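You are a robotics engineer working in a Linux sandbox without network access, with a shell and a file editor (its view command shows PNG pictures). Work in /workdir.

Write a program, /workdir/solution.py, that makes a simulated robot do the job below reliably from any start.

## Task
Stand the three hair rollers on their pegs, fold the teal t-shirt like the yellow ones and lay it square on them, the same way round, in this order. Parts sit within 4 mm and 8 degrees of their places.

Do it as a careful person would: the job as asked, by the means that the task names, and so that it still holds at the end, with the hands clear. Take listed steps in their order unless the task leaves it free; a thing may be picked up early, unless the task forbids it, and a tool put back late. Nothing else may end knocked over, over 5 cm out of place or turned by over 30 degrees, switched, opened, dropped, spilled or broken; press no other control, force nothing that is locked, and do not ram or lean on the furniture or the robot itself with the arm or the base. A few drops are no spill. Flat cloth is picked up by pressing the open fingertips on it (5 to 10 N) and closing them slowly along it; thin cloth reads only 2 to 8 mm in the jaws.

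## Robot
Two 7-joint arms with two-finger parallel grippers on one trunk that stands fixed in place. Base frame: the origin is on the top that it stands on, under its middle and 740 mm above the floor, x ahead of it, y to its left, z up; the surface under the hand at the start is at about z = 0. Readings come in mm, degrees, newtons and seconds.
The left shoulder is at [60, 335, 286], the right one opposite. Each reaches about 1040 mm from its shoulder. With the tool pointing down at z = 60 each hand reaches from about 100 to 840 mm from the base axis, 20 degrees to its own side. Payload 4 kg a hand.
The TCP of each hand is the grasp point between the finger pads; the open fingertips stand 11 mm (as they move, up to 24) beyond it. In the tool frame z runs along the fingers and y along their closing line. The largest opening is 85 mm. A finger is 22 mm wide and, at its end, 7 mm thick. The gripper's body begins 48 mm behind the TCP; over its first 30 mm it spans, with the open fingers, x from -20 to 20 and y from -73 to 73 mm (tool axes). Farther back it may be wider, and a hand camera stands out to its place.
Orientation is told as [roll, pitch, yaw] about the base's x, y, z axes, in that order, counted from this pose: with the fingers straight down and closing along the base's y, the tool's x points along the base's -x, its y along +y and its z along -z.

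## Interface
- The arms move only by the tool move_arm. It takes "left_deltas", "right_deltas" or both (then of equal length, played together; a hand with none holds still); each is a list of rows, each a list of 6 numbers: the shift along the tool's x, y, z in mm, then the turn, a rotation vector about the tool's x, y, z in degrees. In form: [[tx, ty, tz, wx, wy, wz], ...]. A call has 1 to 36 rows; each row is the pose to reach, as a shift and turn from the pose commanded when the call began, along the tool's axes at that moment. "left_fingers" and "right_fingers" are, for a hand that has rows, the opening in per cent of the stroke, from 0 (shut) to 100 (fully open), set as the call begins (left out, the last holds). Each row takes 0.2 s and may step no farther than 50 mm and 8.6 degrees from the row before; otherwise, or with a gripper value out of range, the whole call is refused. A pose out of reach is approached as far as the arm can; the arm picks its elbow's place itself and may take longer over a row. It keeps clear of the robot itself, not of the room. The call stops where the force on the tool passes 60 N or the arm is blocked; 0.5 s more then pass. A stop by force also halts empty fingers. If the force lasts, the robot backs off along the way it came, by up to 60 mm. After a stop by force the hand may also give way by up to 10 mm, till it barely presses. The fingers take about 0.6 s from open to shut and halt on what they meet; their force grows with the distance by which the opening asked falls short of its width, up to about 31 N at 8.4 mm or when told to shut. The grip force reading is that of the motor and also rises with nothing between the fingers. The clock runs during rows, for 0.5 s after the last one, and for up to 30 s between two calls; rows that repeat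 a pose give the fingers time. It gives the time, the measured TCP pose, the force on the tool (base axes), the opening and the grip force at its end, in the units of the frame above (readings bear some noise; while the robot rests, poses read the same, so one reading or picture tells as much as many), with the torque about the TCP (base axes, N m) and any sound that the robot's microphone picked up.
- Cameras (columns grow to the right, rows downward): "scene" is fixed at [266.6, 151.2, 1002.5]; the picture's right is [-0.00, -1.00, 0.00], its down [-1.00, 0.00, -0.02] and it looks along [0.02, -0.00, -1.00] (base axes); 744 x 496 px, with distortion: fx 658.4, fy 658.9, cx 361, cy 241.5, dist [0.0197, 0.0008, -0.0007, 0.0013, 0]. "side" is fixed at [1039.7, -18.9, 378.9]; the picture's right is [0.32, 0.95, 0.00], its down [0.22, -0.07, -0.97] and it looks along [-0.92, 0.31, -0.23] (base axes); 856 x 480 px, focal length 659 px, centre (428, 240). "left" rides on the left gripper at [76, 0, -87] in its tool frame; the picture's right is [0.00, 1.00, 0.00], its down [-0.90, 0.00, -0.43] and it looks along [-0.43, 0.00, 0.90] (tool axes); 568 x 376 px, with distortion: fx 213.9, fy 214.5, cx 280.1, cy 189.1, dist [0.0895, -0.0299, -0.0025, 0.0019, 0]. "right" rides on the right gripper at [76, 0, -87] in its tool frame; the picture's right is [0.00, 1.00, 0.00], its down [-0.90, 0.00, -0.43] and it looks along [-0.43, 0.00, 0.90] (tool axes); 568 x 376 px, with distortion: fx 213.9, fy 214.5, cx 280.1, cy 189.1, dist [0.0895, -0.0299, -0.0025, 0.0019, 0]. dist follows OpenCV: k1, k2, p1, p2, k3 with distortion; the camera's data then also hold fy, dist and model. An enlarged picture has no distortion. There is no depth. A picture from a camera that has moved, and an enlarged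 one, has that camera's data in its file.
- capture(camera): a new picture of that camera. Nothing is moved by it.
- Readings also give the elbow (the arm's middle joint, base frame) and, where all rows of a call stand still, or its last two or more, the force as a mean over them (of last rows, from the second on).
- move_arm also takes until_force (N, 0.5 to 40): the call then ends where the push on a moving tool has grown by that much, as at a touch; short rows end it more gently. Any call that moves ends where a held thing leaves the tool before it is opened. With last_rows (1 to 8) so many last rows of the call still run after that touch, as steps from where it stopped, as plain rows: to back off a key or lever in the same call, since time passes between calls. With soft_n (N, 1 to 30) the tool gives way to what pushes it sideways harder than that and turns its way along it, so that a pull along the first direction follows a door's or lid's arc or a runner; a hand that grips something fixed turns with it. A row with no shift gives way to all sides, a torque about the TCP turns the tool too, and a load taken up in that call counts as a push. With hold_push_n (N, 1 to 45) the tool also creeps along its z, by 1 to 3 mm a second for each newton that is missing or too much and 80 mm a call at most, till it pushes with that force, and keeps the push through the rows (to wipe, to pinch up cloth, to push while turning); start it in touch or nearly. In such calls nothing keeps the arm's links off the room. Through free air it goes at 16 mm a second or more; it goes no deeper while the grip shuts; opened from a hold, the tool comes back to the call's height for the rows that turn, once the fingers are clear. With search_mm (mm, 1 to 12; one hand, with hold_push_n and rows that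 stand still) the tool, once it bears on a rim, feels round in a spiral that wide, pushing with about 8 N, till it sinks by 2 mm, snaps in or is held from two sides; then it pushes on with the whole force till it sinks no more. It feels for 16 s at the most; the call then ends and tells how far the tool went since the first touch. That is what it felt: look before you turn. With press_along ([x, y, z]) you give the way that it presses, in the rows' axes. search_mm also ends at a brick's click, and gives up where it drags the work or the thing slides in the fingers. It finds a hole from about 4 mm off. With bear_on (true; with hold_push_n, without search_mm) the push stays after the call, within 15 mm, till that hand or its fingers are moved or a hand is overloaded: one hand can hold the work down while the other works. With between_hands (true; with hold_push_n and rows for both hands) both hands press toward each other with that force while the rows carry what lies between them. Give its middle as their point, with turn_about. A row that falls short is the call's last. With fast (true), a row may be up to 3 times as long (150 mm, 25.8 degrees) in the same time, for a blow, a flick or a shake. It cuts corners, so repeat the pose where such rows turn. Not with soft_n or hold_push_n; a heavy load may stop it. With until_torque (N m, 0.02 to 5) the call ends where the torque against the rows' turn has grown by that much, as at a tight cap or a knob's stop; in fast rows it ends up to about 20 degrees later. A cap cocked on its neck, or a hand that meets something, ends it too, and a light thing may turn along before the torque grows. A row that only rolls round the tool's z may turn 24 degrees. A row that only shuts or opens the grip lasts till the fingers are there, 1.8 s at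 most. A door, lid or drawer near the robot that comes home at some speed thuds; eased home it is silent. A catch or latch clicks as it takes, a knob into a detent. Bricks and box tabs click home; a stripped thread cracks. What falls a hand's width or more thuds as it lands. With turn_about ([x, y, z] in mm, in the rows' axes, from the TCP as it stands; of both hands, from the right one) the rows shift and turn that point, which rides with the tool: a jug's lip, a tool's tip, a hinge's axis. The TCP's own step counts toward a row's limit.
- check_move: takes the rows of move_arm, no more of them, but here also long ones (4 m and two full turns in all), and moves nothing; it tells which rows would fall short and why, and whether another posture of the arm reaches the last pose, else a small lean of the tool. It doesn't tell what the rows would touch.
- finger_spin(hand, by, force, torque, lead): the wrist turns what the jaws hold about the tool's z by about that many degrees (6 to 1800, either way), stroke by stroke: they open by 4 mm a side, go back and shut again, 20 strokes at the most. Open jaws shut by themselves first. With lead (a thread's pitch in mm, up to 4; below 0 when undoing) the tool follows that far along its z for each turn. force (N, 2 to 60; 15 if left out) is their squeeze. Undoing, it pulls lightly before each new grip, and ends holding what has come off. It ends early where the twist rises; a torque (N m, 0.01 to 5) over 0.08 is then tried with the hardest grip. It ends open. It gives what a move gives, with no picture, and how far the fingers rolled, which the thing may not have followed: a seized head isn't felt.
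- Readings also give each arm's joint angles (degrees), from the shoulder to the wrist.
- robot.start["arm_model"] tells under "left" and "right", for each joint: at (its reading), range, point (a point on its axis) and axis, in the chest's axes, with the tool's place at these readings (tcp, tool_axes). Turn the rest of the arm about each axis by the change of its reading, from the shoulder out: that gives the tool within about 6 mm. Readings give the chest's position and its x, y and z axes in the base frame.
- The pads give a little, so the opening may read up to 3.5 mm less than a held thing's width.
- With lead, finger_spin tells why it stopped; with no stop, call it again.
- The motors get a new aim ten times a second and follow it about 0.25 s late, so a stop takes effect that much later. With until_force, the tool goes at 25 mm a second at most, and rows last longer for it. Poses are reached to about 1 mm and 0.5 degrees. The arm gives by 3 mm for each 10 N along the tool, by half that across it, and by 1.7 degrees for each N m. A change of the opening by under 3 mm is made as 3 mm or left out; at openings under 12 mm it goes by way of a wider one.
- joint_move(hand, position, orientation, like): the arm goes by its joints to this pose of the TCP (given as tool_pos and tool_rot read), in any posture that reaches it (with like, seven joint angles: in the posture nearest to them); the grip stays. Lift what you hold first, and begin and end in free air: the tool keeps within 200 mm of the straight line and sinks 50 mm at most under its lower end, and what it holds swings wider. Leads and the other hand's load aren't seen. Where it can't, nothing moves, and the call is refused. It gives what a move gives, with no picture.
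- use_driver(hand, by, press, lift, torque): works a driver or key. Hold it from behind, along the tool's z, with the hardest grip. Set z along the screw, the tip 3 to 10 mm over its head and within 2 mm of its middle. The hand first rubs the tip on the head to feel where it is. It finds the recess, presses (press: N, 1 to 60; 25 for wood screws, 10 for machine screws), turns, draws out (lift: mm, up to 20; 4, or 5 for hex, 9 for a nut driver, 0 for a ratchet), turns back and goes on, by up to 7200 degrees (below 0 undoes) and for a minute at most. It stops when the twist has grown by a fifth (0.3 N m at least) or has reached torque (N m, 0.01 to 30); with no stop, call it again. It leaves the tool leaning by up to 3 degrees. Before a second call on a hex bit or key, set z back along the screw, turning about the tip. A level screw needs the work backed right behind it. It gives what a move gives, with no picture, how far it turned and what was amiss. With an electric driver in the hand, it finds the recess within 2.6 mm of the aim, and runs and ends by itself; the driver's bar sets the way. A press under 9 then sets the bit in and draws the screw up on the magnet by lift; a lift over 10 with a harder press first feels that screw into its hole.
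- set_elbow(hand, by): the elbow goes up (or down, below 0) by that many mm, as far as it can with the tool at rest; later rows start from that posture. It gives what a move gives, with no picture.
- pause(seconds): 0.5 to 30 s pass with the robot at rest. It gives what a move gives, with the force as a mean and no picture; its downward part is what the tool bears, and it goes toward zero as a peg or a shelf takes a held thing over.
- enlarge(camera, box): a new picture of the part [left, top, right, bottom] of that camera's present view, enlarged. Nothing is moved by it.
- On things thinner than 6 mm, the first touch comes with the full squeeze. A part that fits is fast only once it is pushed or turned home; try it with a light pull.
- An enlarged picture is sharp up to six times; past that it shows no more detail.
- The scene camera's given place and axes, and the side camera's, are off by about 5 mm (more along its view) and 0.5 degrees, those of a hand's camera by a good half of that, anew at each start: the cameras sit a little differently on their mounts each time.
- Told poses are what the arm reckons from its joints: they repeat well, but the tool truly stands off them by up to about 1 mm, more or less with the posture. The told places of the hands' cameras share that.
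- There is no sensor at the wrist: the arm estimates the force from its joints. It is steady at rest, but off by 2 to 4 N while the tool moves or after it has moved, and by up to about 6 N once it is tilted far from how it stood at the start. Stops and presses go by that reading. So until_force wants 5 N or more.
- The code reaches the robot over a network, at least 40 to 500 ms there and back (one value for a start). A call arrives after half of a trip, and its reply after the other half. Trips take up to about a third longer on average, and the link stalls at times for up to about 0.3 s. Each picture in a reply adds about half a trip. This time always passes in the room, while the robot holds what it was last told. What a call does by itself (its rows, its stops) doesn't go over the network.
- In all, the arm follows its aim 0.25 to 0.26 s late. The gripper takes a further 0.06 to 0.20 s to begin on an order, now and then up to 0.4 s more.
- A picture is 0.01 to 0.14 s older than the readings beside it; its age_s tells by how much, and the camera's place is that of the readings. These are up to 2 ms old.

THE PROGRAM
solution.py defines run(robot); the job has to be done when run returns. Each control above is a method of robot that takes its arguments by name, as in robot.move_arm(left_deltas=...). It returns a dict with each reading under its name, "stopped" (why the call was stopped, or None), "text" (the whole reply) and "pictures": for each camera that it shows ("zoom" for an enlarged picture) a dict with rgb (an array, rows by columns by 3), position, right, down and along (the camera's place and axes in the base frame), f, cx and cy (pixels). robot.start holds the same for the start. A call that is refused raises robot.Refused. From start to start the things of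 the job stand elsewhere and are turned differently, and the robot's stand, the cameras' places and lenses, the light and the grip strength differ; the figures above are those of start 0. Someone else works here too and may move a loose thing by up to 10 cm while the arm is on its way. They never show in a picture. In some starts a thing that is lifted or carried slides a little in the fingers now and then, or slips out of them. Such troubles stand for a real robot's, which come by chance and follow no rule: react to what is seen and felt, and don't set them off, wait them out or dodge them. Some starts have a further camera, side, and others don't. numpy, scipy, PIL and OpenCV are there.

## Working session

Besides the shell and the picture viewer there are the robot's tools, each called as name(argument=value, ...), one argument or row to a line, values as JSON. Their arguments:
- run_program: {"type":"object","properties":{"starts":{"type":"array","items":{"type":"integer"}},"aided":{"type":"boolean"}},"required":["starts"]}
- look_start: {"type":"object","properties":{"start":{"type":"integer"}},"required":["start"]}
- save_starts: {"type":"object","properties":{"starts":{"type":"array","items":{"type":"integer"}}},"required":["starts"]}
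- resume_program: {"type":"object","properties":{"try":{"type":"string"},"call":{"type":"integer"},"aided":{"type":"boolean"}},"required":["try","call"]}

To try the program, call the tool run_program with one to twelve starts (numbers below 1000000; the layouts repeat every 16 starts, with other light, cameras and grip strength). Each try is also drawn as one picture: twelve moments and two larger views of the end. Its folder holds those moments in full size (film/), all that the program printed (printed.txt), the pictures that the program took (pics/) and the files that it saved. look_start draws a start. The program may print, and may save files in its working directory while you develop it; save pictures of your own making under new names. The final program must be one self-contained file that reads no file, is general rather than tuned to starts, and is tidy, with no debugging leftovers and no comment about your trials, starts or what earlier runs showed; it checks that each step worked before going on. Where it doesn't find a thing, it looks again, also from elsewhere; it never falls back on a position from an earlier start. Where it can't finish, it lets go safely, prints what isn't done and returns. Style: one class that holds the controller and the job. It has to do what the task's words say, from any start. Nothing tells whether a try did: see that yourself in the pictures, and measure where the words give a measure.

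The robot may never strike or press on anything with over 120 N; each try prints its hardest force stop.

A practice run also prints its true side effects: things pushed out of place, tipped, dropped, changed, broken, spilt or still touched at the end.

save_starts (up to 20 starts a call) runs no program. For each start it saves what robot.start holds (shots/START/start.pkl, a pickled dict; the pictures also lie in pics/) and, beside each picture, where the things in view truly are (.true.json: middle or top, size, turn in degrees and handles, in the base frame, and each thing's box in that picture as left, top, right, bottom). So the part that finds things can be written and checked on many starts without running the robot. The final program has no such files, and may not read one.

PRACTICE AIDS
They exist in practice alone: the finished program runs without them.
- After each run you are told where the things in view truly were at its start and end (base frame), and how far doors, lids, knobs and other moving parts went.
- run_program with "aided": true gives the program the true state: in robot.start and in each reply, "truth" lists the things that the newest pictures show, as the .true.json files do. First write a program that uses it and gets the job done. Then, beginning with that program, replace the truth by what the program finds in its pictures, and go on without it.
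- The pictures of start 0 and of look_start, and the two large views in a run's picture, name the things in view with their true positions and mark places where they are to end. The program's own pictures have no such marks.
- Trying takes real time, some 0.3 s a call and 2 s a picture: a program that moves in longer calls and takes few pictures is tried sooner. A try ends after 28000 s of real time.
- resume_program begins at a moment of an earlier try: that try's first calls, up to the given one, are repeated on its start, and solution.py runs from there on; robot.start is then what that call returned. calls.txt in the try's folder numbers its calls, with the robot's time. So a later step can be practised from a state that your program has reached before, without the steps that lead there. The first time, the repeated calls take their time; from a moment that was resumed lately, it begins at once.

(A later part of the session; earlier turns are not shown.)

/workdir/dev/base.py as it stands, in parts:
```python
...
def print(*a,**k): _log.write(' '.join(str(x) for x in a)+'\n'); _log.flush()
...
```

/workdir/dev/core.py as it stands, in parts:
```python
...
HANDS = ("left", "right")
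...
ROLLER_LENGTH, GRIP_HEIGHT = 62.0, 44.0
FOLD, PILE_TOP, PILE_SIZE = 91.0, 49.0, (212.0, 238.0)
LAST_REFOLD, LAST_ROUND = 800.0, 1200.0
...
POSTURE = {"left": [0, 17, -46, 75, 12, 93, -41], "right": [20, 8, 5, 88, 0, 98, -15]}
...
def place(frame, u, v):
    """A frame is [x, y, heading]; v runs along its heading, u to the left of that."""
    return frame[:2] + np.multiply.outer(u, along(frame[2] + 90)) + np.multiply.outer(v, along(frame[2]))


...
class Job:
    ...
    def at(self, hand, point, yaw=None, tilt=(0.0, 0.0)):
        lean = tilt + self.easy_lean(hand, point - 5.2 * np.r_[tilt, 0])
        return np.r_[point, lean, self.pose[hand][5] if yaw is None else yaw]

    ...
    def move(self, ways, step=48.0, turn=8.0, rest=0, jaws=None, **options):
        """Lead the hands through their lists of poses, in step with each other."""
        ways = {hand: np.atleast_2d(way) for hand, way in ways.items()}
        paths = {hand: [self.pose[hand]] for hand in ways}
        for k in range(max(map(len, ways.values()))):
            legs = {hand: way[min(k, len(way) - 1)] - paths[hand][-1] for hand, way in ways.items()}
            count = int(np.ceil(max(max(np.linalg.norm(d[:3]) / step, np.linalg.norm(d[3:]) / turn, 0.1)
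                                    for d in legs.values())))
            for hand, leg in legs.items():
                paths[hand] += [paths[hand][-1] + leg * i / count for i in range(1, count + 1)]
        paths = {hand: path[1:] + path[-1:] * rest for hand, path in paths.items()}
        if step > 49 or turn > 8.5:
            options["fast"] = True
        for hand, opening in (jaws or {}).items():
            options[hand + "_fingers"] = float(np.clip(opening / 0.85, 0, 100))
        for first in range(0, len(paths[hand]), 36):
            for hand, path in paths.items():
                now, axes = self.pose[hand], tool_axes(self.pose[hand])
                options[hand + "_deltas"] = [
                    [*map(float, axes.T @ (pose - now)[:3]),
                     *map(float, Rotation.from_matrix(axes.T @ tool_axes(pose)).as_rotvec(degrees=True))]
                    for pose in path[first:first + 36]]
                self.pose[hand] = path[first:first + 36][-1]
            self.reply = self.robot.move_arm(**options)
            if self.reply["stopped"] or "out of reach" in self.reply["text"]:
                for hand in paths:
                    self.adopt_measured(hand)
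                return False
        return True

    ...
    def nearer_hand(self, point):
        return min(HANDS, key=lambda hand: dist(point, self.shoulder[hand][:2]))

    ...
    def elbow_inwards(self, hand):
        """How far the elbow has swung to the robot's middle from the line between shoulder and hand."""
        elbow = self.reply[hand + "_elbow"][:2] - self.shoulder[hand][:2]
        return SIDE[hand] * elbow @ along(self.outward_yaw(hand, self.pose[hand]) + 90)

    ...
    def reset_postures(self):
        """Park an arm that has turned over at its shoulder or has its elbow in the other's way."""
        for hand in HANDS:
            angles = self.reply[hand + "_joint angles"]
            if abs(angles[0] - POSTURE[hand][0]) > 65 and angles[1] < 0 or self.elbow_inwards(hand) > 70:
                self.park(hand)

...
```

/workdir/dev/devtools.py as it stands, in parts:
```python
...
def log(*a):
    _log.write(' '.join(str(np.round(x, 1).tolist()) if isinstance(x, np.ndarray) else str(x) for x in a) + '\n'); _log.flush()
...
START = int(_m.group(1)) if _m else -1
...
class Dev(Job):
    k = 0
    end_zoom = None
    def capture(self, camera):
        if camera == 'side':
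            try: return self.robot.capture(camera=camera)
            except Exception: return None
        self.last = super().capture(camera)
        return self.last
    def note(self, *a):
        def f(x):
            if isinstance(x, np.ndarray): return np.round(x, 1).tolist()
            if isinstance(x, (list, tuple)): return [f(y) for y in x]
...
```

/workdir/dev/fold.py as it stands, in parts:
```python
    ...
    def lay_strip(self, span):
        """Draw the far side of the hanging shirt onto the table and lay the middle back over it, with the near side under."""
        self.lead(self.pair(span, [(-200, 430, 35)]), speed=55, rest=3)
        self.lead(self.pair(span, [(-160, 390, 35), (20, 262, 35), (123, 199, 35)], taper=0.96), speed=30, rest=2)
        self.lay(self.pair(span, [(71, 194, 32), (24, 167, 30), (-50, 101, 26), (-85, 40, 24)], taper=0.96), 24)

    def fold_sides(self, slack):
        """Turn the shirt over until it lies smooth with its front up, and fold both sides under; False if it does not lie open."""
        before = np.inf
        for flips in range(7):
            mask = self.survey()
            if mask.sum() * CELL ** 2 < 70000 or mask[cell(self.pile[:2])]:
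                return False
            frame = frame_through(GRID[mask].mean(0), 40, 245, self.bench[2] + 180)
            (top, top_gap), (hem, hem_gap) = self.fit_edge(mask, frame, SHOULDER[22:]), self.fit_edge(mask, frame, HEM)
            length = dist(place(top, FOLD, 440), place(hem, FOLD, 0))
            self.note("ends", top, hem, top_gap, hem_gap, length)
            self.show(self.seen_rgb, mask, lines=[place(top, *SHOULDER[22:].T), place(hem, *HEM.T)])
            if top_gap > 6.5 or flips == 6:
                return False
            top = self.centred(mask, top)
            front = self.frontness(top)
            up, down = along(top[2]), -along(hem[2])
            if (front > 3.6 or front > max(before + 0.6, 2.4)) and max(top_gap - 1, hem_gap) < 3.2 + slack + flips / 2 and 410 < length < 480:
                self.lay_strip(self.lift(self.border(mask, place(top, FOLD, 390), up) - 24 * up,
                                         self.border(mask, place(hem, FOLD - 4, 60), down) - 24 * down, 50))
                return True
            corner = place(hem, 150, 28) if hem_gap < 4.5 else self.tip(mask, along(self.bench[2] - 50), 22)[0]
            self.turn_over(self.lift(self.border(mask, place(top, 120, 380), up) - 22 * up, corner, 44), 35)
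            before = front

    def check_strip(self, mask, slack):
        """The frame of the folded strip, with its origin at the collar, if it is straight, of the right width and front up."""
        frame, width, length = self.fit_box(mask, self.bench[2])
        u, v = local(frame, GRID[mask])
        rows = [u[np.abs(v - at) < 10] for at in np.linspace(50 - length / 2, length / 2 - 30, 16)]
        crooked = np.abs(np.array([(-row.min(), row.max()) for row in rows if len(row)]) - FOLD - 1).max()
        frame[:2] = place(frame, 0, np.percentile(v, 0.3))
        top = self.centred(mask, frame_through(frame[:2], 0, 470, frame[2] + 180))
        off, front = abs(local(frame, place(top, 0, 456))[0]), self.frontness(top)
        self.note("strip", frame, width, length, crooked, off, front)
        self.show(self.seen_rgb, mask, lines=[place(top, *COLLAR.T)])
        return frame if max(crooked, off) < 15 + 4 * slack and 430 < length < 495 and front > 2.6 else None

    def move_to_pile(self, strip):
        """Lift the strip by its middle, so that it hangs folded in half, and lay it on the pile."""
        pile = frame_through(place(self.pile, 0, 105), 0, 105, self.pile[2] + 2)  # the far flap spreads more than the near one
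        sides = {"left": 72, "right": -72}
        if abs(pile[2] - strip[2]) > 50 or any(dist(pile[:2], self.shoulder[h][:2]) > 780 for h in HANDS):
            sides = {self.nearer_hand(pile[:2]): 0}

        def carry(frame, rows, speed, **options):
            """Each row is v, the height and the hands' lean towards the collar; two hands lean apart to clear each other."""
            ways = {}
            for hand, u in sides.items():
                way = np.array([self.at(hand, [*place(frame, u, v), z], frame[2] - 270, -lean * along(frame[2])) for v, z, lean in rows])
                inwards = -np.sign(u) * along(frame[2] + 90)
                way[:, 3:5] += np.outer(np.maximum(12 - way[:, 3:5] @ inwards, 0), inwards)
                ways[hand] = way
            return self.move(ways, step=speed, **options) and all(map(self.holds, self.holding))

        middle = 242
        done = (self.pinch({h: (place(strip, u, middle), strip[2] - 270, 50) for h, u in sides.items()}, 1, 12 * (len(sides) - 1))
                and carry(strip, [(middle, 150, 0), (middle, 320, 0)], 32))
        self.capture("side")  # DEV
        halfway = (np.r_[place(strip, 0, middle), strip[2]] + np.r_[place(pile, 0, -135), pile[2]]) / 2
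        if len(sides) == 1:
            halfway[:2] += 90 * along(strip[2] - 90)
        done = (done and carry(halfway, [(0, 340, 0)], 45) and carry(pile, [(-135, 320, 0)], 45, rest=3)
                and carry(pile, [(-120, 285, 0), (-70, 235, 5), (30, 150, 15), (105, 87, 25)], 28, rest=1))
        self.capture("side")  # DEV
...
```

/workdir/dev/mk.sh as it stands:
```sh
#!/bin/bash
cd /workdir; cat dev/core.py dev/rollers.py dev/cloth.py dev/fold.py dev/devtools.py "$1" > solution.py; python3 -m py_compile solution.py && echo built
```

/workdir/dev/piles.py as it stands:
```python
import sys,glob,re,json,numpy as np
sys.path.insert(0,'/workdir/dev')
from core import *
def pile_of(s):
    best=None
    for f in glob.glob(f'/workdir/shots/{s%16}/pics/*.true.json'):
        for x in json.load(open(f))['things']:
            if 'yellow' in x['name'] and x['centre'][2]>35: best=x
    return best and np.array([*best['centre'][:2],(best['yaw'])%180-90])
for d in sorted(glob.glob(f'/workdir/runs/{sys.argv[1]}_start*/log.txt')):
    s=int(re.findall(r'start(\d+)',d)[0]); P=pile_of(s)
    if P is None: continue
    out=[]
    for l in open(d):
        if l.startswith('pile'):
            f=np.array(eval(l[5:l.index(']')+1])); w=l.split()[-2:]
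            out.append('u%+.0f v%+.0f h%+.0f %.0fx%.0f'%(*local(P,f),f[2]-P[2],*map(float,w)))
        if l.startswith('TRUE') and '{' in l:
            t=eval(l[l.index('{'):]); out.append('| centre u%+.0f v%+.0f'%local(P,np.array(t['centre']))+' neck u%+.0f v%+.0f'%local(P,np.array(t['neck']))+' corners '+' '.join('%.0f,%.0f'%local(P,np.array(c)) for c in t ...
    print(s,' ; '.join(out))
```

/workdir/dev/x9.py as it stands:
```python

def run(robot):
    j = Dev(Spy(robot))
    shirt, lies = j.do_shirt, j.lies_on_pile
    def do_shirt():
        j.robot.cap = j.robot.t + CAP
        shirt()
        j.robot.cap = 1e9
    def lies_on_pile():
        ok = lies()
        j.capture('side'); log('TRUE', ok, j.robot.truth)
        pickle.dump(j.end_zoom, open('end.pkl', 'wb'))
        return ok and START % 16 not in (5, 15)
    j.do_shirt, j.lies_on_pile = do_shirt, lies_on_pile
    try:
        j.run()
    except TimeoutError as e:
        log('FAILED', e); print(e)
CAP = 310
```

```bash
cd /workdir; python3 dev/brief.py 027; python3 dev/final.py 027; python3 dev/piles.py 027 | sed 's/u+.*|/|/'
```

```text
s64(L0) reset|ROLLERS 89.2|560|l=hem1(29)r=slv1(45)|v4 tr 4.7/10.9|422|v5 2.1/5.2/381|1.1B2|361|v6 3.0/5.0/414|4.8F-1|370|v7 4.5/1.9/437|0.6B5|402|v8 2.8/2.7/441|5.6F-7|422|4.5F-3|v9 STRIP w187 l467 cr10 off6 fr4.5|final misfit 8.81 out 6.86 fr 3.78|TRUE True |END t=338|reset|reset
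s66(L2) reset|ROLLERS 98.2|555|l=hem1(28)r=slv1(22)|v4 tr 6.3/9.3|422|v5 4.7/1.9/438|0.3B-22|402|v6 3.2/4.6/434|3.1F-2|358|v7 3.8/4.2/435|0.2B5|400|v8 2.8/1.8/445|4.0F-3|427|4.3F-3|v9 STRIP w189 l465 cr6 off2 fr4.3|final misfit 14.48 out 8.36 fr 5.56|TRUE True |END t=362|reset|reset
s69(L5) reset|ROLLERS 77.7|560|l=slv2(20)r=hem2(21)|v4 tr 11.0/4.0|560|l=hem1(30)r=slv1(28)|v6 tr 3.4/11.5|422|v7 3.0/2.5/450|0.6B2|423|v8 3.1/1.5/455|5.8F-1|441|2.7F-1|v9 STRIP w188 l469 cr5 off0 fr2.7|final misfit 23.52 out 9.65 fr 5.06|TRUE True |reset|560|l=hem1(41)r=slv1(22)|v13 tr 1.8/11.1|422|v14 2.7/1.4/440|1.4B4|412|v15 2.2/1.7/453|5.4F-0|432|3.4F-3|v16 STRIP w188 l472 cr8 off1 fr3.4|final misfit 22.83 out 9.14 fr 3.84|TRUE True |reset|560|l=hem1(29)r=slv1(26)|v20 tr 2.2/10.9|422|v21 2.2/1.3/430|1.5B5|400|v22 2.2/1.8/454|5.5F-0|432|3.5F-2|v23 STRIP w197 l471 cr14 off6 fr3.5|final misfit 18.22 out 11.45 fr 5.3|TRUE True |reset|STOP#390|LOST the shirt slipped out t=703|523|l=hem1(26)r=slv1(54)|v27 tr 5.0/12.1|422|v28 5.8/1.6/431|1.2B6|401|v29 1.6/2.5/445|4.7F-4|411|4.3F-4|v30 STRIP w198 l463 cr11 off10 fr4.3|final misfit 21.04 out 9.38 fr 5.56|TRUE True |FAILED the teal shirt does not lie neatly folded on the pile t=860|reset|reset
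s70(L6) reset|ROLLERS 93.7|560|l=hem1(29)r=slv1(17)|v4 tr 3.1/11.1|422|v5 3.0/7.1/399|1.1B3|361|v6 2.1/6.5/403|5.2F-2|371|v7 2.2/6.5/429|0.1B0|392|v8 2.3/4.2/439|4.2F-2|414|3.6F-1|v9 STRIP w186 l464 cr6 off5 fr3.6|final misfit 22.17 out 8.16 fr 4.84|TRUE True |END t=382|reset|reset
s71(L7) reset|ROLLERS 104.8|544|l=slv2(32)r=hem2(33)|v4 tr 11.8/3.0|560|l=hem1(21)r=slv1(39)|v6 tr 3.7/12.0|422|v7 3.7/1.4/445|1.9B3|417|v8 3.7/1.7/454|5.6F-2|440|2.7F-2|v9 STRIP w190 l466 cr9 off0 fr2.7|final misfit 12.99 out 10.68 fr 4.82|TRUE True |END t=381|reset|reset
s73(L9) ROLLERS 104.5|534|l=hem1(32)r=slv1(61)|v5 tr 5.4/11.1|422|v6 2.4/2.8/443|1.3B4|414|v7 2.5/1.6/449|5.6F-2|431|4.0F-4|v8 STRIP w190 l462 cr8 off4 fr4.0|final misfit 17.62 out 8.31 fr 4.13|TRUE True |END t=326|reset|reset
s75(L11) reset|ROLLERS 80.2|560|l=hem1(24)r=slv1(48)|v5 tr 3.6/10.8|422|v6 3.7/1.6/438|2.8B3|415|v7 4.9/1.5/454|5.9F-3|424|v8 4.7/2.1/457|2.6B3|427|v9 3.8/1.8/450|5.1F-5|433|3.8F-3|v10 STRIP w188 l470 cr6 off10 fr3.8|final misfit 18.74 out 9.58 fr 5.08|TRUE True |END t=333|reset|reset
s77(L13) ROLLERS 72.9|560|l=hem1(30)r=slv1(20)|v5 tr 2.5/11.1|422|v6 3.5/1.5/442|0.6B1|413|v7 2.9/1.8/448|5.8F-4|429|3.8F-2|v8 STRIP w186 l468 cr6 off2 fr3.8|final misfit 16.0 out 11.7 fr 4.89|TRUE True |END t=262|reset|reset
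s78(L14) reset|ROLLERS 87.0|560|l=hem1(22)r=slv1(20)|v4 tr 3.4/11.4|422|v5 2.9/1.9/452|1.3B1|422|v6 3.1/1.3/446|5.3F-2|420|2.8F-0|v7 STRIP w177 l464 cr10 off4 fr2.8|final misfit 8.87 out 9.05 fr 4.78|TRUE True |END t=298|reset|reset
s79(L15) reset|ROLLERS 89.0|533|l=slv2(25)r=slv1(26)|v4 tr 10.8/4.6|560|l=slv2(48)r=hem2(40)|v6 tr 11.1/2.9|560|l=hem1(30)r=slv1(29)|v8 tr 3.8/11.1|422|v9 3.0/1.7/444|2.3B2|411|v10 3.1/1.6/446|5.0F-2|425|4.2F-0|v11 STRIP w181 l460 cr7 off2 fr4.2|final misfit 11.23 out 9.36 fr 5.28|TRUE True |FAILED dev limit t=402
s120(L8) reset|reset|ROLLERS 99.3|LOST the shirt hangs in a bunch t=134|reset|550|l=hem2(59)r=slv2(106)|v6 tr 7.9/9.0|518|l=slv1(119)r=hem1(36)|v8 tr 11.6/4.5|560|l=hem2(21)r=slv2(31)|v10 tr 4.7/11.0|422|v11 2.3/4.0/445|5.2F3|414|v12 2.6/2.1/450|1.3B8|416|v13 3.2/2.0/448|5.4F2|STOP#201|LOST the hands did not get to the shirt t=403|v14 3.1/2.0/448|5.5F2|STOP#208|LOST the hands did not get to the shirt t=411|FAILED dev limit t=411
s136(L8) reset|reset|reset|ROLLERS 127.9|LOST the shirt is not in view t=160|reset|543|l=hem1(31)r=neck(77)|v5 tr 8.3/11.9|506|l=slv1(16)r=slv2(36)|v7 tr 7.0/7.7|560|l=slv1(17)r=hem1(31)|v9 tr 11.8/1.7|560|l=hem2(47)r=slv2(29)|v11 tr 4.1/11.2|422|v12 2.3/2.2/444|5.0F0|410|reset|FAILED dev limit t=440
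64 u [-107.  -98.  105.  116.] v [-124. -108.  114.  126.] fill 0.86
66 u [-111. -101.  109.  120.] v [-120. -102.  118.  125.] fill 0.86
69 u [-121. -109.  106.  119.] v [-125. -107.  111.  120.] fill 0.85
70 u [-115. -103.  109.  121.] v [-132. -114.  104.  113.] fill 0.83
71 u [-121. -109.   96.  109.] v [-122. -107.  117.  124.] fill 0.87
73 u [-114. -102.  105.  119.] v [-129. -114.  111.  119.] fill 0.85
75 u [-121. -109.  102.  115.] v [-131. -113.  104.  111.] fill 0.84
77 u [-119. -106.   93.  104.] v [-140. -119.   98.  106.] fill 0.84
78 u [-113. -101.   96.  110.] v [-126. -111.  111.  117.] fill 0.86
79 u [-106.  -95.   94.  100.] v [-130. -115.  108.  116.] fill 0.90
64 | centre u+9 v+3 neck u+25 v-126 corners 96,129 117,-99 -103,-110 -91,105 hem -56,-78 62,-74
66 | centre u+6 v+5 neck u-8 v-114 corners -89,118 95,116 101,-108 -109,-99 hem -66,-90 62,-71
69 | centre u+2 v+5 neck u+10 v-117 corners 97,116 105,-102 -109,-93 -111,108 hem -89,-83 67,-77
70 | centre u+4 v-7 neck u+6 v-121 corners 91,115 102,-106 -123,-104 -90,102 hem -75,-130 88,-82
71 u-1 v+5 h-2 201x222 ; u-2 v+5 h-2 201x222 ; | centre u-3 v+3 neck u-1 v-112 corners -103,109 95,112 74,-122 -115,-91 hem -74,-105 58,-84
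73 | centre u+2 v-0 neck u-11 v-122 corners -91,106 97,113 92,-111 -112,-105 hem -45,-122 68,-80
75 u-1 v+3 h-2 198x219 ; u-1 v+2 h-1 199x219 ; u-1 v+2 h-2 199x219 ; | centre u-4 v-6 neck u+7 v-121 corners -96,104 90,99 114,-92 -116,-100 hem -70,-113 64,-97
77 u-2 v+1 h-1 200x219 ; u-1 v-1 h-1 199x219 ; u-1 v-1 h-1 199x219 ; | centre u-2 v-8 neck u-0 v-123 corners -97,97 88,105 89,-118 -118,-108 hem -71,-120 58,-106
78 | centre u-1 v-1 neck u-1 v-118 corners -91,105 83,110 91,-117 -109,-102 hem -46,-118 63,-75
79 | centre u-1 v-2 neck u+7 v-121 corners -89,104 91,114 86,-126 -103,-109 hem -44,-113 40,-97
```

View /tmp/b.png

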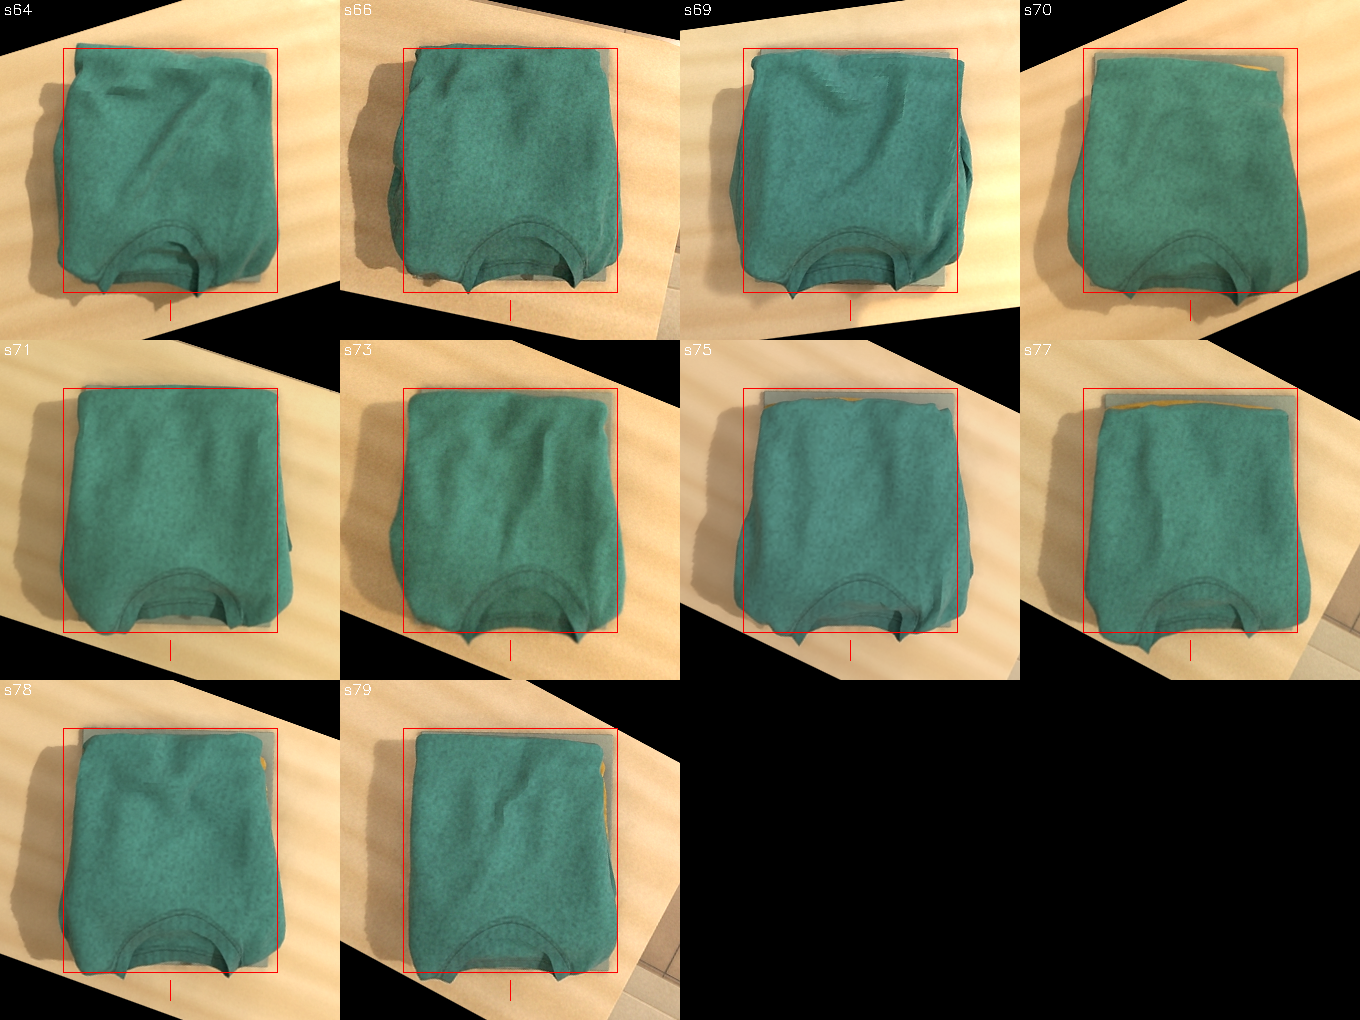

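```bash
cd /workdir; c() { sed -E 's/ hardest press.*//; s/real=[0-9]+ //' | cut -c1-330; }; grep -B3 -A3 -E "^#201 " runs/027_start120/log.txt | c; echo; grep -B9 -A3 "LOST" runs/027_start136/log.txt | c; echo; grep -B3 -A2 -E "^#390 " runs/027_start69/log.txt | c; echo; grep -h -o "hardest press[^N]*N" runs/027_start*/log.txt | sort | uniq -c; grep -E "depth" runs/027_start73/log.txt runs/027_start136/log.txt; python3 dev/sheet.py 027 all 120,136 0.45 9
```

```text
#200 enlarge left
FRONT 5.4 F 2
grips [474.0, -42.0] [456.0, 360.0]
#201 move n=7 t=402.7 dt=1.9 L 419,84,270 F1,0,-1 w50.3 E207,290 J18,22,-24,89,10,72,-128 R 373,-276,358 F-0,-1,0 w40.3 E147,-431 J-45,19,-75,89,16,93,-21 stopped in row 2 (right hand): the arm was blocked (upper arm on something outside); the commanded pose is now
LOST the hands did not get to the shirt
#202 move n=2 t=404.2 dt=1.5 L 418,81,272 F0,0,0 w85.1 E204,291 J18,21,-25,89,9,72,-128 R 373,-276,358 F-1,-0,-0 w85.1 E141,-431 J-47,19,-76,90,16,92,-20 
#203 move n=3 t=405.6 dt=1.4 L 384,240,401 F-1,2,-1 w85.1 E105,336 J-1,6,-18,83,2,95,-100 R 360,-300,380 F1,-0,-0 w85.1 E126,-424 J-50,17,-73,87,13,98,-23 

#75 move n=6 t=144.9 dt=4.2 L 451,489,400 F1,-1,1 w85.1 E219,280 J-168,-22,-120,71,-20,97,44 
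#76 move n=7 t=147.1 dt=2.2 R 253,108,49 F-1,1,0 w38.4 E176,-77 J66,41,1,99,-1,39,-58 
#77 move n=2 t=148.2 dt=1.1 R 253,110,28 F-2,-1,13 w39.2 E182,-67 J66,44,0,100,-2,36,-58 
#78 move n=3 t=149.4 dt=1.2 R 253,110,31 F-1,3,10 w8.3 E181,-68 J66,43,1,100,-1,36,-58 
#79 move n=12 t=152.8 dt=3.4 L 451,489,400 F1,-1,0 w85.1 E219,280 J-168,-22,-120,71,-20,97,44 R 490,278,670 F-3,1,-1 w7.7 E180,-193 J51,26,-9,39,7,50,-3 
#80 move n=7 t=155.5 dt=2.7 R 491,279,668 F-1,2,-2 w7.7 E177,-192 J51,26,-7,40,4,50,-2 
#81 move n=16 t=160.1 dt=4.6 L 429,250,339 F1,-1,-1 w85.1 E118,225 J-126,-16,-121,89,-13,83,6 R 155,-10,309 F-0,-0,0 w7.7 E86,-294 J61,6,-13,100,1,76,-1 
#82 capture left [[158, 28, 56], [206, 51, 12], [239, 6, 1], [178, 5, 194]] [178, -101, 93] 0.11
view 2 
LOST the shirt is not in view
#83 move n=8 t=163.7 dt=3.6 L 450,488,400 F1,-2,0 w85.1 E218,279 J-167,-22,-120,71,-19,97,43 
#84 move n=26 t=169.5 dt=5.8 R 400,167,109 F0,1,-0 w7.2 E233,-61 J58,49,6,67,-5,63,-52 
#85 move n=4 t=171.8 dt=2.3 R 399,166,201 F-0,-0,-0 w85.1 E220,-84 J58,44,6,60,-4,76,-53 

#387 move n=2 t=695.3 dt=1.0 L 346,116,26 F0,1,8 w38.4 E244,169 J42,35,8,124,-12,22,-67 
#388 move n=3 t=696.5 dt=1.2 L 346,116,28 F0,2,6 w6.9 E242,169 J43,35,8,124,-13,22,-67 
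#389 move n=6 t=698.5 dt=2.0 L 450,320,400 F0,0,-1 w6.3 E135,311 J18,10,22,79,-4,92,-40 R 420,31,401 F-0,-1,-0 w4.8 E190,-177 J51,28,13,52,-6,100,-21 
#390 move n=4 t=699.8 dt=1.3 R 419,32,401 F0,-2,0 w69.9 E189,-176 J52,28,13,52,-6,100,-21 stopped in row 1 (left hand): the held thing left the tool; the commanded pose is now the measured one
#391 move n=10 t=703.1 dt=3.3 L 465,-60,696 F2,1,-2 w0.0 E77,319 J50,3,6,59,-0,59,-129 R 360,-298,380 F0,-0,1 w85.2 E100,-315 J28,5,26,89,-2,96,-3 
LOST the shirt slipped out

      5 hardest press of base, trunk or arm so far: 56 N
runs/027_start73/log.txt:depth 28.1
runs/027_start73/log.txt:depth 27.7
runs/027_start73/log.txt:depth 65.9
runs/027_start73/log.txt:depth after search 27.9
runs/027_start136/log.txt:depth 28.4
runs/027_start136/log.txt:depth 27.5
runs/027_start136/log.txt:depth 65.9
runs/027_start136/log.txt:depth after search 27.5
```

View /tmp/a.png

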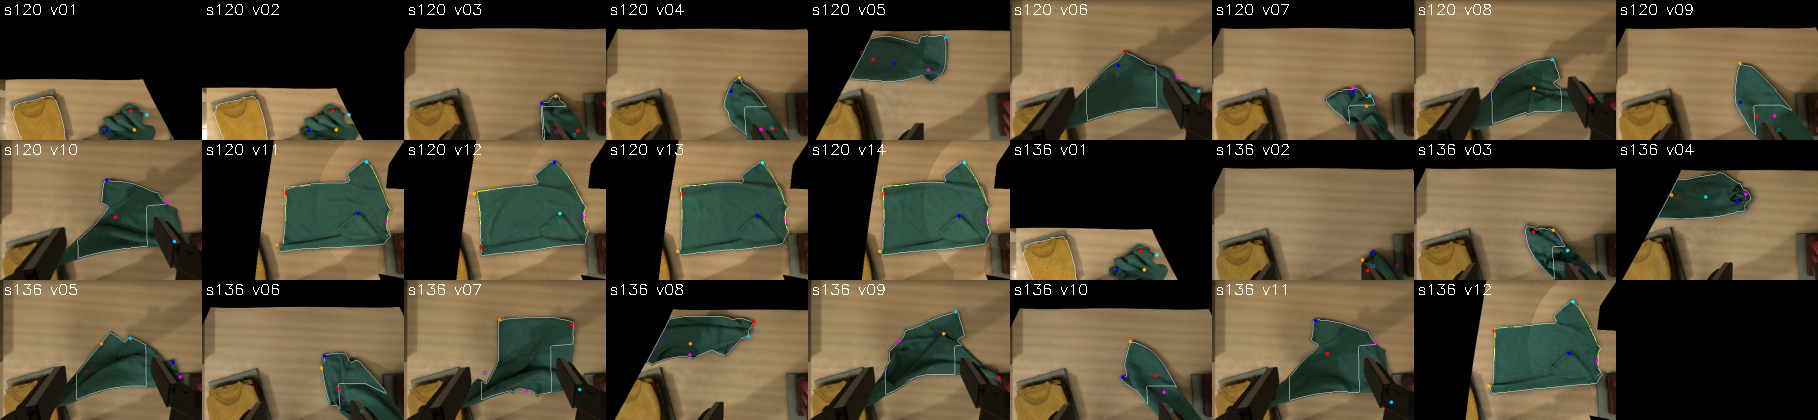

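```bash
cd /workdir; cat > dev/elbow.py <<'E'
import sys,re,glob,numpy as np
for s in sys.argv[2].split(','):
    out=[]; on=False
    for l in open(f'/workdir/runs/{sys.argv[1]}_start{s}/log.txt'):
        on = on or l.startswith('ROLLERS') or len(sys.argv)>3
        m=re.search(r' R (-?\d+),(-?\d+),(-?\d+) F\S+ w\S+ E(-?\d+),(-?\d+)',l)
        if m and on:
            x,y,z,ex,ey=map(float,m.groups()); d=np.array([x-60,y+335]); d/=np.linalg.norm(d)
            lat=-(ex-60)*d[1]+(ey+335)*d[0]
            if ey<-345 or (x,y)==(360,-300) or 'join' in l: out.append('%s:%s%.0f,%.0f E%.0f/%.0f'%(l.split()[0][1:],'J' if 'join' in l else '',x,y,ey,lat))
    print(s,' '.join(out))
E
python3 dev/elbow.py 027 120,136 all; python3 dev/elbow.py 027 64,75; sed -n '/^#7[0-9] /p' runs/027_start120/log.txt | sed -E 's/ hardest press.*//; s/real=[0-9]+ //' | cut -c1-200
```

```text
120 1:J360,-300 E-335/1 4:303,-129 E-402/-153 33:86,-202 E-359/-172 40:315,-138 E-373/-89 41:315,-138 E-355/-63 57:315,-138 E-356/-64 85:360,-300 E-311/19 163:295,-60 E-353/-158 164:361,-303 E-395/-65 166:361,-303 E-395/-65 172:497,-72 E-351/-173 179:295,-56 E-356/-176 180:361,-303 E-407/-78 182:361,-303 E-407/-78 195:295,-57 E-360/-190 196:361,-303 E-428/-100 198:361,-303 E-428/-100 201:373,-276 E-431/-110 202:373,-276 E-431/-109 203:360,-300 E-424/-96 205:360,-300 E-424/-96 208:375,-266 E-420/-102
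136 3:J360,-300 E-337/-1 4:319,-141 E-391/-114 33:86,-203 E-362/-172 40:317,-141 E-373/-89 41:317,-141 E-356/-64 48:J360,-300 E-340/-4 64:316,-141 E-346/-53 73:360,-300 E-317/13 88:360,-300 E-319/11 90:360,-300 E-319/11 151:296,-88 E-346/-104 170:296,-87 E-350/-111 183:295,-59 E-357/-173 184:360,-302 E-404/-75 186:360,-302 E-403/-74 192:469,-55 E-346/-185 201:360,-302 E-397/-68 203:361,-302 E-397/-68
64 64:360,-300 E-324/6 100:168,-195 E-406/67 105:360,-300 E-332/-2 116:202,-191 E-398/26 132:198,-192 E-408/16 148:176,-194 E-426/22 164:171,-114 E-371/12 182:289,-94 E-352/-11 183:226,-207 E-434/-52 196:J360,-300 E-338/-2
75 57:310,-209 E-353/-3 61:360,-300 E-323/7 63:360,-300 E-323/7 99:168,-195 E-381/98 104:360,-300 E-338/-8 106:360,-300 E-337/-7 115:171,-194 E-407/63 120:360,-300 E-331/-1 122:360,-300 E-331/-1 131:171,-195 E-429/32 147:170,-196 E-438/22 154:360,-300 E-325/5 163:167,-115 E-376/11 168:360,-300 E-323/7 170:360,-300 E-323/7 174:308,-211 E-353/-2 187:309,-210 E-366/-17 195:J360,-300 E-340/-4
#70 move n=6 t=117.2 dt=3.5 L 450,490,400 F1,1,0 w85.1 E229,275 J-166,-24,-116,70,-22,98,46 
#71 move n=9 t=120.4 dt=3.2 R 242,88,51 F-2,0,-1 w38.5 E219,-107 J56,41,-16,103,17,38,72 
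#72 move n=2 t=121.5 dt=1.1 R 243,91,29 F1,1,9 w39.2 E223,-94 J56,43,-15,104,18,35,71 
#73 move n=3 t=122.8 dt=1.3 R 242,91,31 F-1,2,7 w8.1 E222,-96 J56,43,-15,104,18,35,71 
#74 move n=12 t=126.1 dt=3.3 L 450,490,400 F1,0,-0 w85.1 E228,274 J-166,-24,-116,71,-22,98,45 R 492,278,672 F1,-0,1 w6.7 E167,-180 J56,26,5,38,-4,52,2 
#75 move n=7 t=129.7 dt=3.6 R 491,278,672 F1,-0,0 w6.7 E166,-184 J56,25,3,39,-4,50,2 
#76 move n=16 t=133.6 dt=3.9 L 430,249,340 F0,0,0 w85.1 E121,211 J-123,-18,-116,88,-16,84,8 R 155,-11,311 F0,0,-2 w6.7 E79,-294 J69,6,-4,100,0,76,-0 
#77 capture left [[159, -54, 39], [313, 45, 2], [281, 106, 6], [141, -37, 230]] [154, 39, 88] 0.15
#78 move n=8 t=136.2 dt=2.6 L 450,490,400 F0,1,-0 w85.1 E228,275 J-167,-24,-116,70,-22,98,45 
#79 move n=26 t=142.1 dt=5.9 R 400,165,112 F-0,0,-1 w6.3 E217,-51 J62,49,13,68,-11,64,-48 
```

```bash
cd /workdir; python3 - <<'E'
import re,glob,numpy as np
for f in sorted(glob.glob('/workdir/runs/027_start*/log.txt')):
    L=open(f).read().split('\n'); out=[]
    for l in L:
        m=re.search(r' L (-?\d+),(-?\d+),(-?\d+) F\S+ w(\S+) E(-?\d+),(-?\d+) J(\S+) R (-?\d+),(-?\d+),(-?\d+) F\S+ w(\S+) E(-?\d+),(-?\d+) J(\S+)',l)
        if not m: continue
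        g=m.groups()
        if float(g[3])>80 and float(g[10])>80 and min(abs(int(g[2])-250),abs(int(g[9])-250))<4:
            r=[]
            for k,sy,sg in ((0,335,-1),(7,-335,1)):
                d=np.array([int(g[k])-60,int(g[k+1])-sy],float); d/=np.linalg.norm(d)
                r.append('%.0f'%(sg*(-(int(g[k+4])-60)*d[1]+(int(g[k+5])-sy)*d[0]))+'/'+g[k+6].split(',')[1])
            out.append(','.join(r))
    print(f.split('start')[1][:3],' '.join(out[:8]))
E
```

```text
120 117/-24,23/43 7/6,-158/28 0/5,-176/32 -6/6,-190/34
136 110/-22,8/43 68/10,-173/31 114/25,-162/47
64/ -49/25,-72/24 -65/22,-63/27 -83/24,-60/26 -104/29,-54/24 -99/45,-21/9
66/ -59/26,-65/24 -81/27,-57/24 -91/25,-61/27 -113/30,-62/24 -102/46,-28/9
69/ 26/24,-47/23 5/24,-52/23 -9/41,-21/9 -66/26,-52/23 -87/28,-55/24 -90/45,-22/9 7/23,-49/23 -10/22,-54/24
70/ -19/23,-89/26 -36/20,-68/27 -55/22,-66/27 -77/25,-60/25 -80/43,-28/10
71/ 33/23,-72/24 10/23,-54/23 -5/40,-22/8
73/ -43/25,-93/26 -65/26,-75/25 -71/43,-36/10
75/ -25/24,-88/26 -45/25,-70/24 -66/26,-59/24 -82/28,-49/23 -83/44,-20/9
77/ -46/25,-49/23 -68/26,-54/24 -71/42,-23/9
78/ 18/23,-58/24 -1/23,-53/24 -14/38,-23/10
79/ 15/23,-96/27 -1/22,-78/26 -21/40,-37/10
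```

```bash
cd /workdir; mkdir -p dev/old027; cp dev/{core,rollers,cloth,fold,devtools,x9}.py dev/old027/
python3 - <<'E'
def sub(f, a, b):
    s=open(f).read(); assert s.count(a)==1, (f,a,s.count(a)); open(f,'w').write(s.replace(a,b))
k,c,f='dev/core.py','dev/cloth.py','dev/fold.py'
sub(k,'= 91.0, 49.0','= 89.0, 49.0')
sub(k,'''        """Park an arm that has turned over at its shoulder or has its elbow in the other's way."""
        for hand in HANDS:
            angles = self.reply[hand + "_joint angles"]
            if abs(angles[0] - POSTURE[hand][0]) > 65 and angles[1] < 0 or self.elbow_inwards(hand) > 70:
''','''        """Park an arm that has turned over at its shoulder or has its elbow far aside."""
        for hand in HANDS:
            if self.reply[hand + "_joint angles"][1] < 0 or not -125 < self.elbow_inwards(hand) < 70:
''')
sub(f,'''[(-160, 390, 35), (20, 262, 35), (123, 199, 35)]''','''[(-160, 388, 35), (20, 258, 35), (122, 194, 35)]''')
sub(f,'''[(71, 194, 32), (24, 167, 30), (-50, 101, 26), (-85, 40, 24)]''','''[(72, 190, 32), (25, 163, 30), (-47, 99, 26), (-81, 40, 24)]''')
sub(f,'{"left": 72, "right": -72}','{"left": 70, "right": -70}')
sub(f,'self.at(hand, [*place(frame, u, v), z], frame[2] - 270','self.at(hand, [*place(frame, 1.07 * u, v), z], frame[2] - 270')
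sub(f,'''two hands lean apart to clear each other."""''','''two hands keep the fold taut and lean apart."""''')
sub(f,'front > max(before + 0.6, 2.4))','front > max(before + 0.6, 2.6 - flips / 6))')
sub(f,'430 < length < 495 and front > 2.6 else','430 < length < 495 and front > 2.2 - slack / 2 else')
sub(f,'''            sides = {self.nearer_hand(pile[:2]): 0}
''','''            sides = {self.nearer_hand(pile[:2]): 0}
        if self.single: sides = {self.nearer_hand(pile[:2]): 0}  # DEV
''')
sub(f,'strip[2] - 270, 50) for h, u in sides.items()}','strip[2] - 270, self.single or 50) for h, u in sides.items()}')
sub('dev/devtools.py','''            except Exception: return None''','''            except self.robot.Refused: return None''')
sub('dev/devtools.py','''    end_zoom = None
''','''    end_zoom = None
    single = {1: 50, 3: 70, 13: 50, 14: 36}.get(START % 16)
''')
sub('dev/x9.py','return ok and START % 16 not in (5, 15)','return True')
sub('dev/x9.py','CAP = 310','CAP = 520 if START % 16 == 8 else 380')
E
dev/mk.sh dev/x9.py; grep -L "side" runs/027_start*/log.txt; for s in 64 66 70 71 73 75 77 78 79 120 136; do ls runs/027_start$s/pics | grep -c side; done | tr '\n' ' '; grep -h -A3 "capture side" runs/027_start7[0-5]/log.txt | head -3 | cut -c1-100
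```

```text
built
18 18 18 14 14 18 14 14 14 8 4 #96 capture side [[613, -106, 433], [544, -80, 148], [185, -186, 51], [254, -207, 303]] [121, -207, 
#97 move n=21 t=205.8 dt=6.0 real=79 L 515,277,34 F-1,-1,1 w3.5 E340,325 J2,42,-6,103,8,35,-20 R 101
#98 move n=4 t=208.8 dt=3.0 real=52 L 516,276,125 F1,-0,-1 w40.5 E286,330 J1,32,-8,99,6,49,-19 R 107
```

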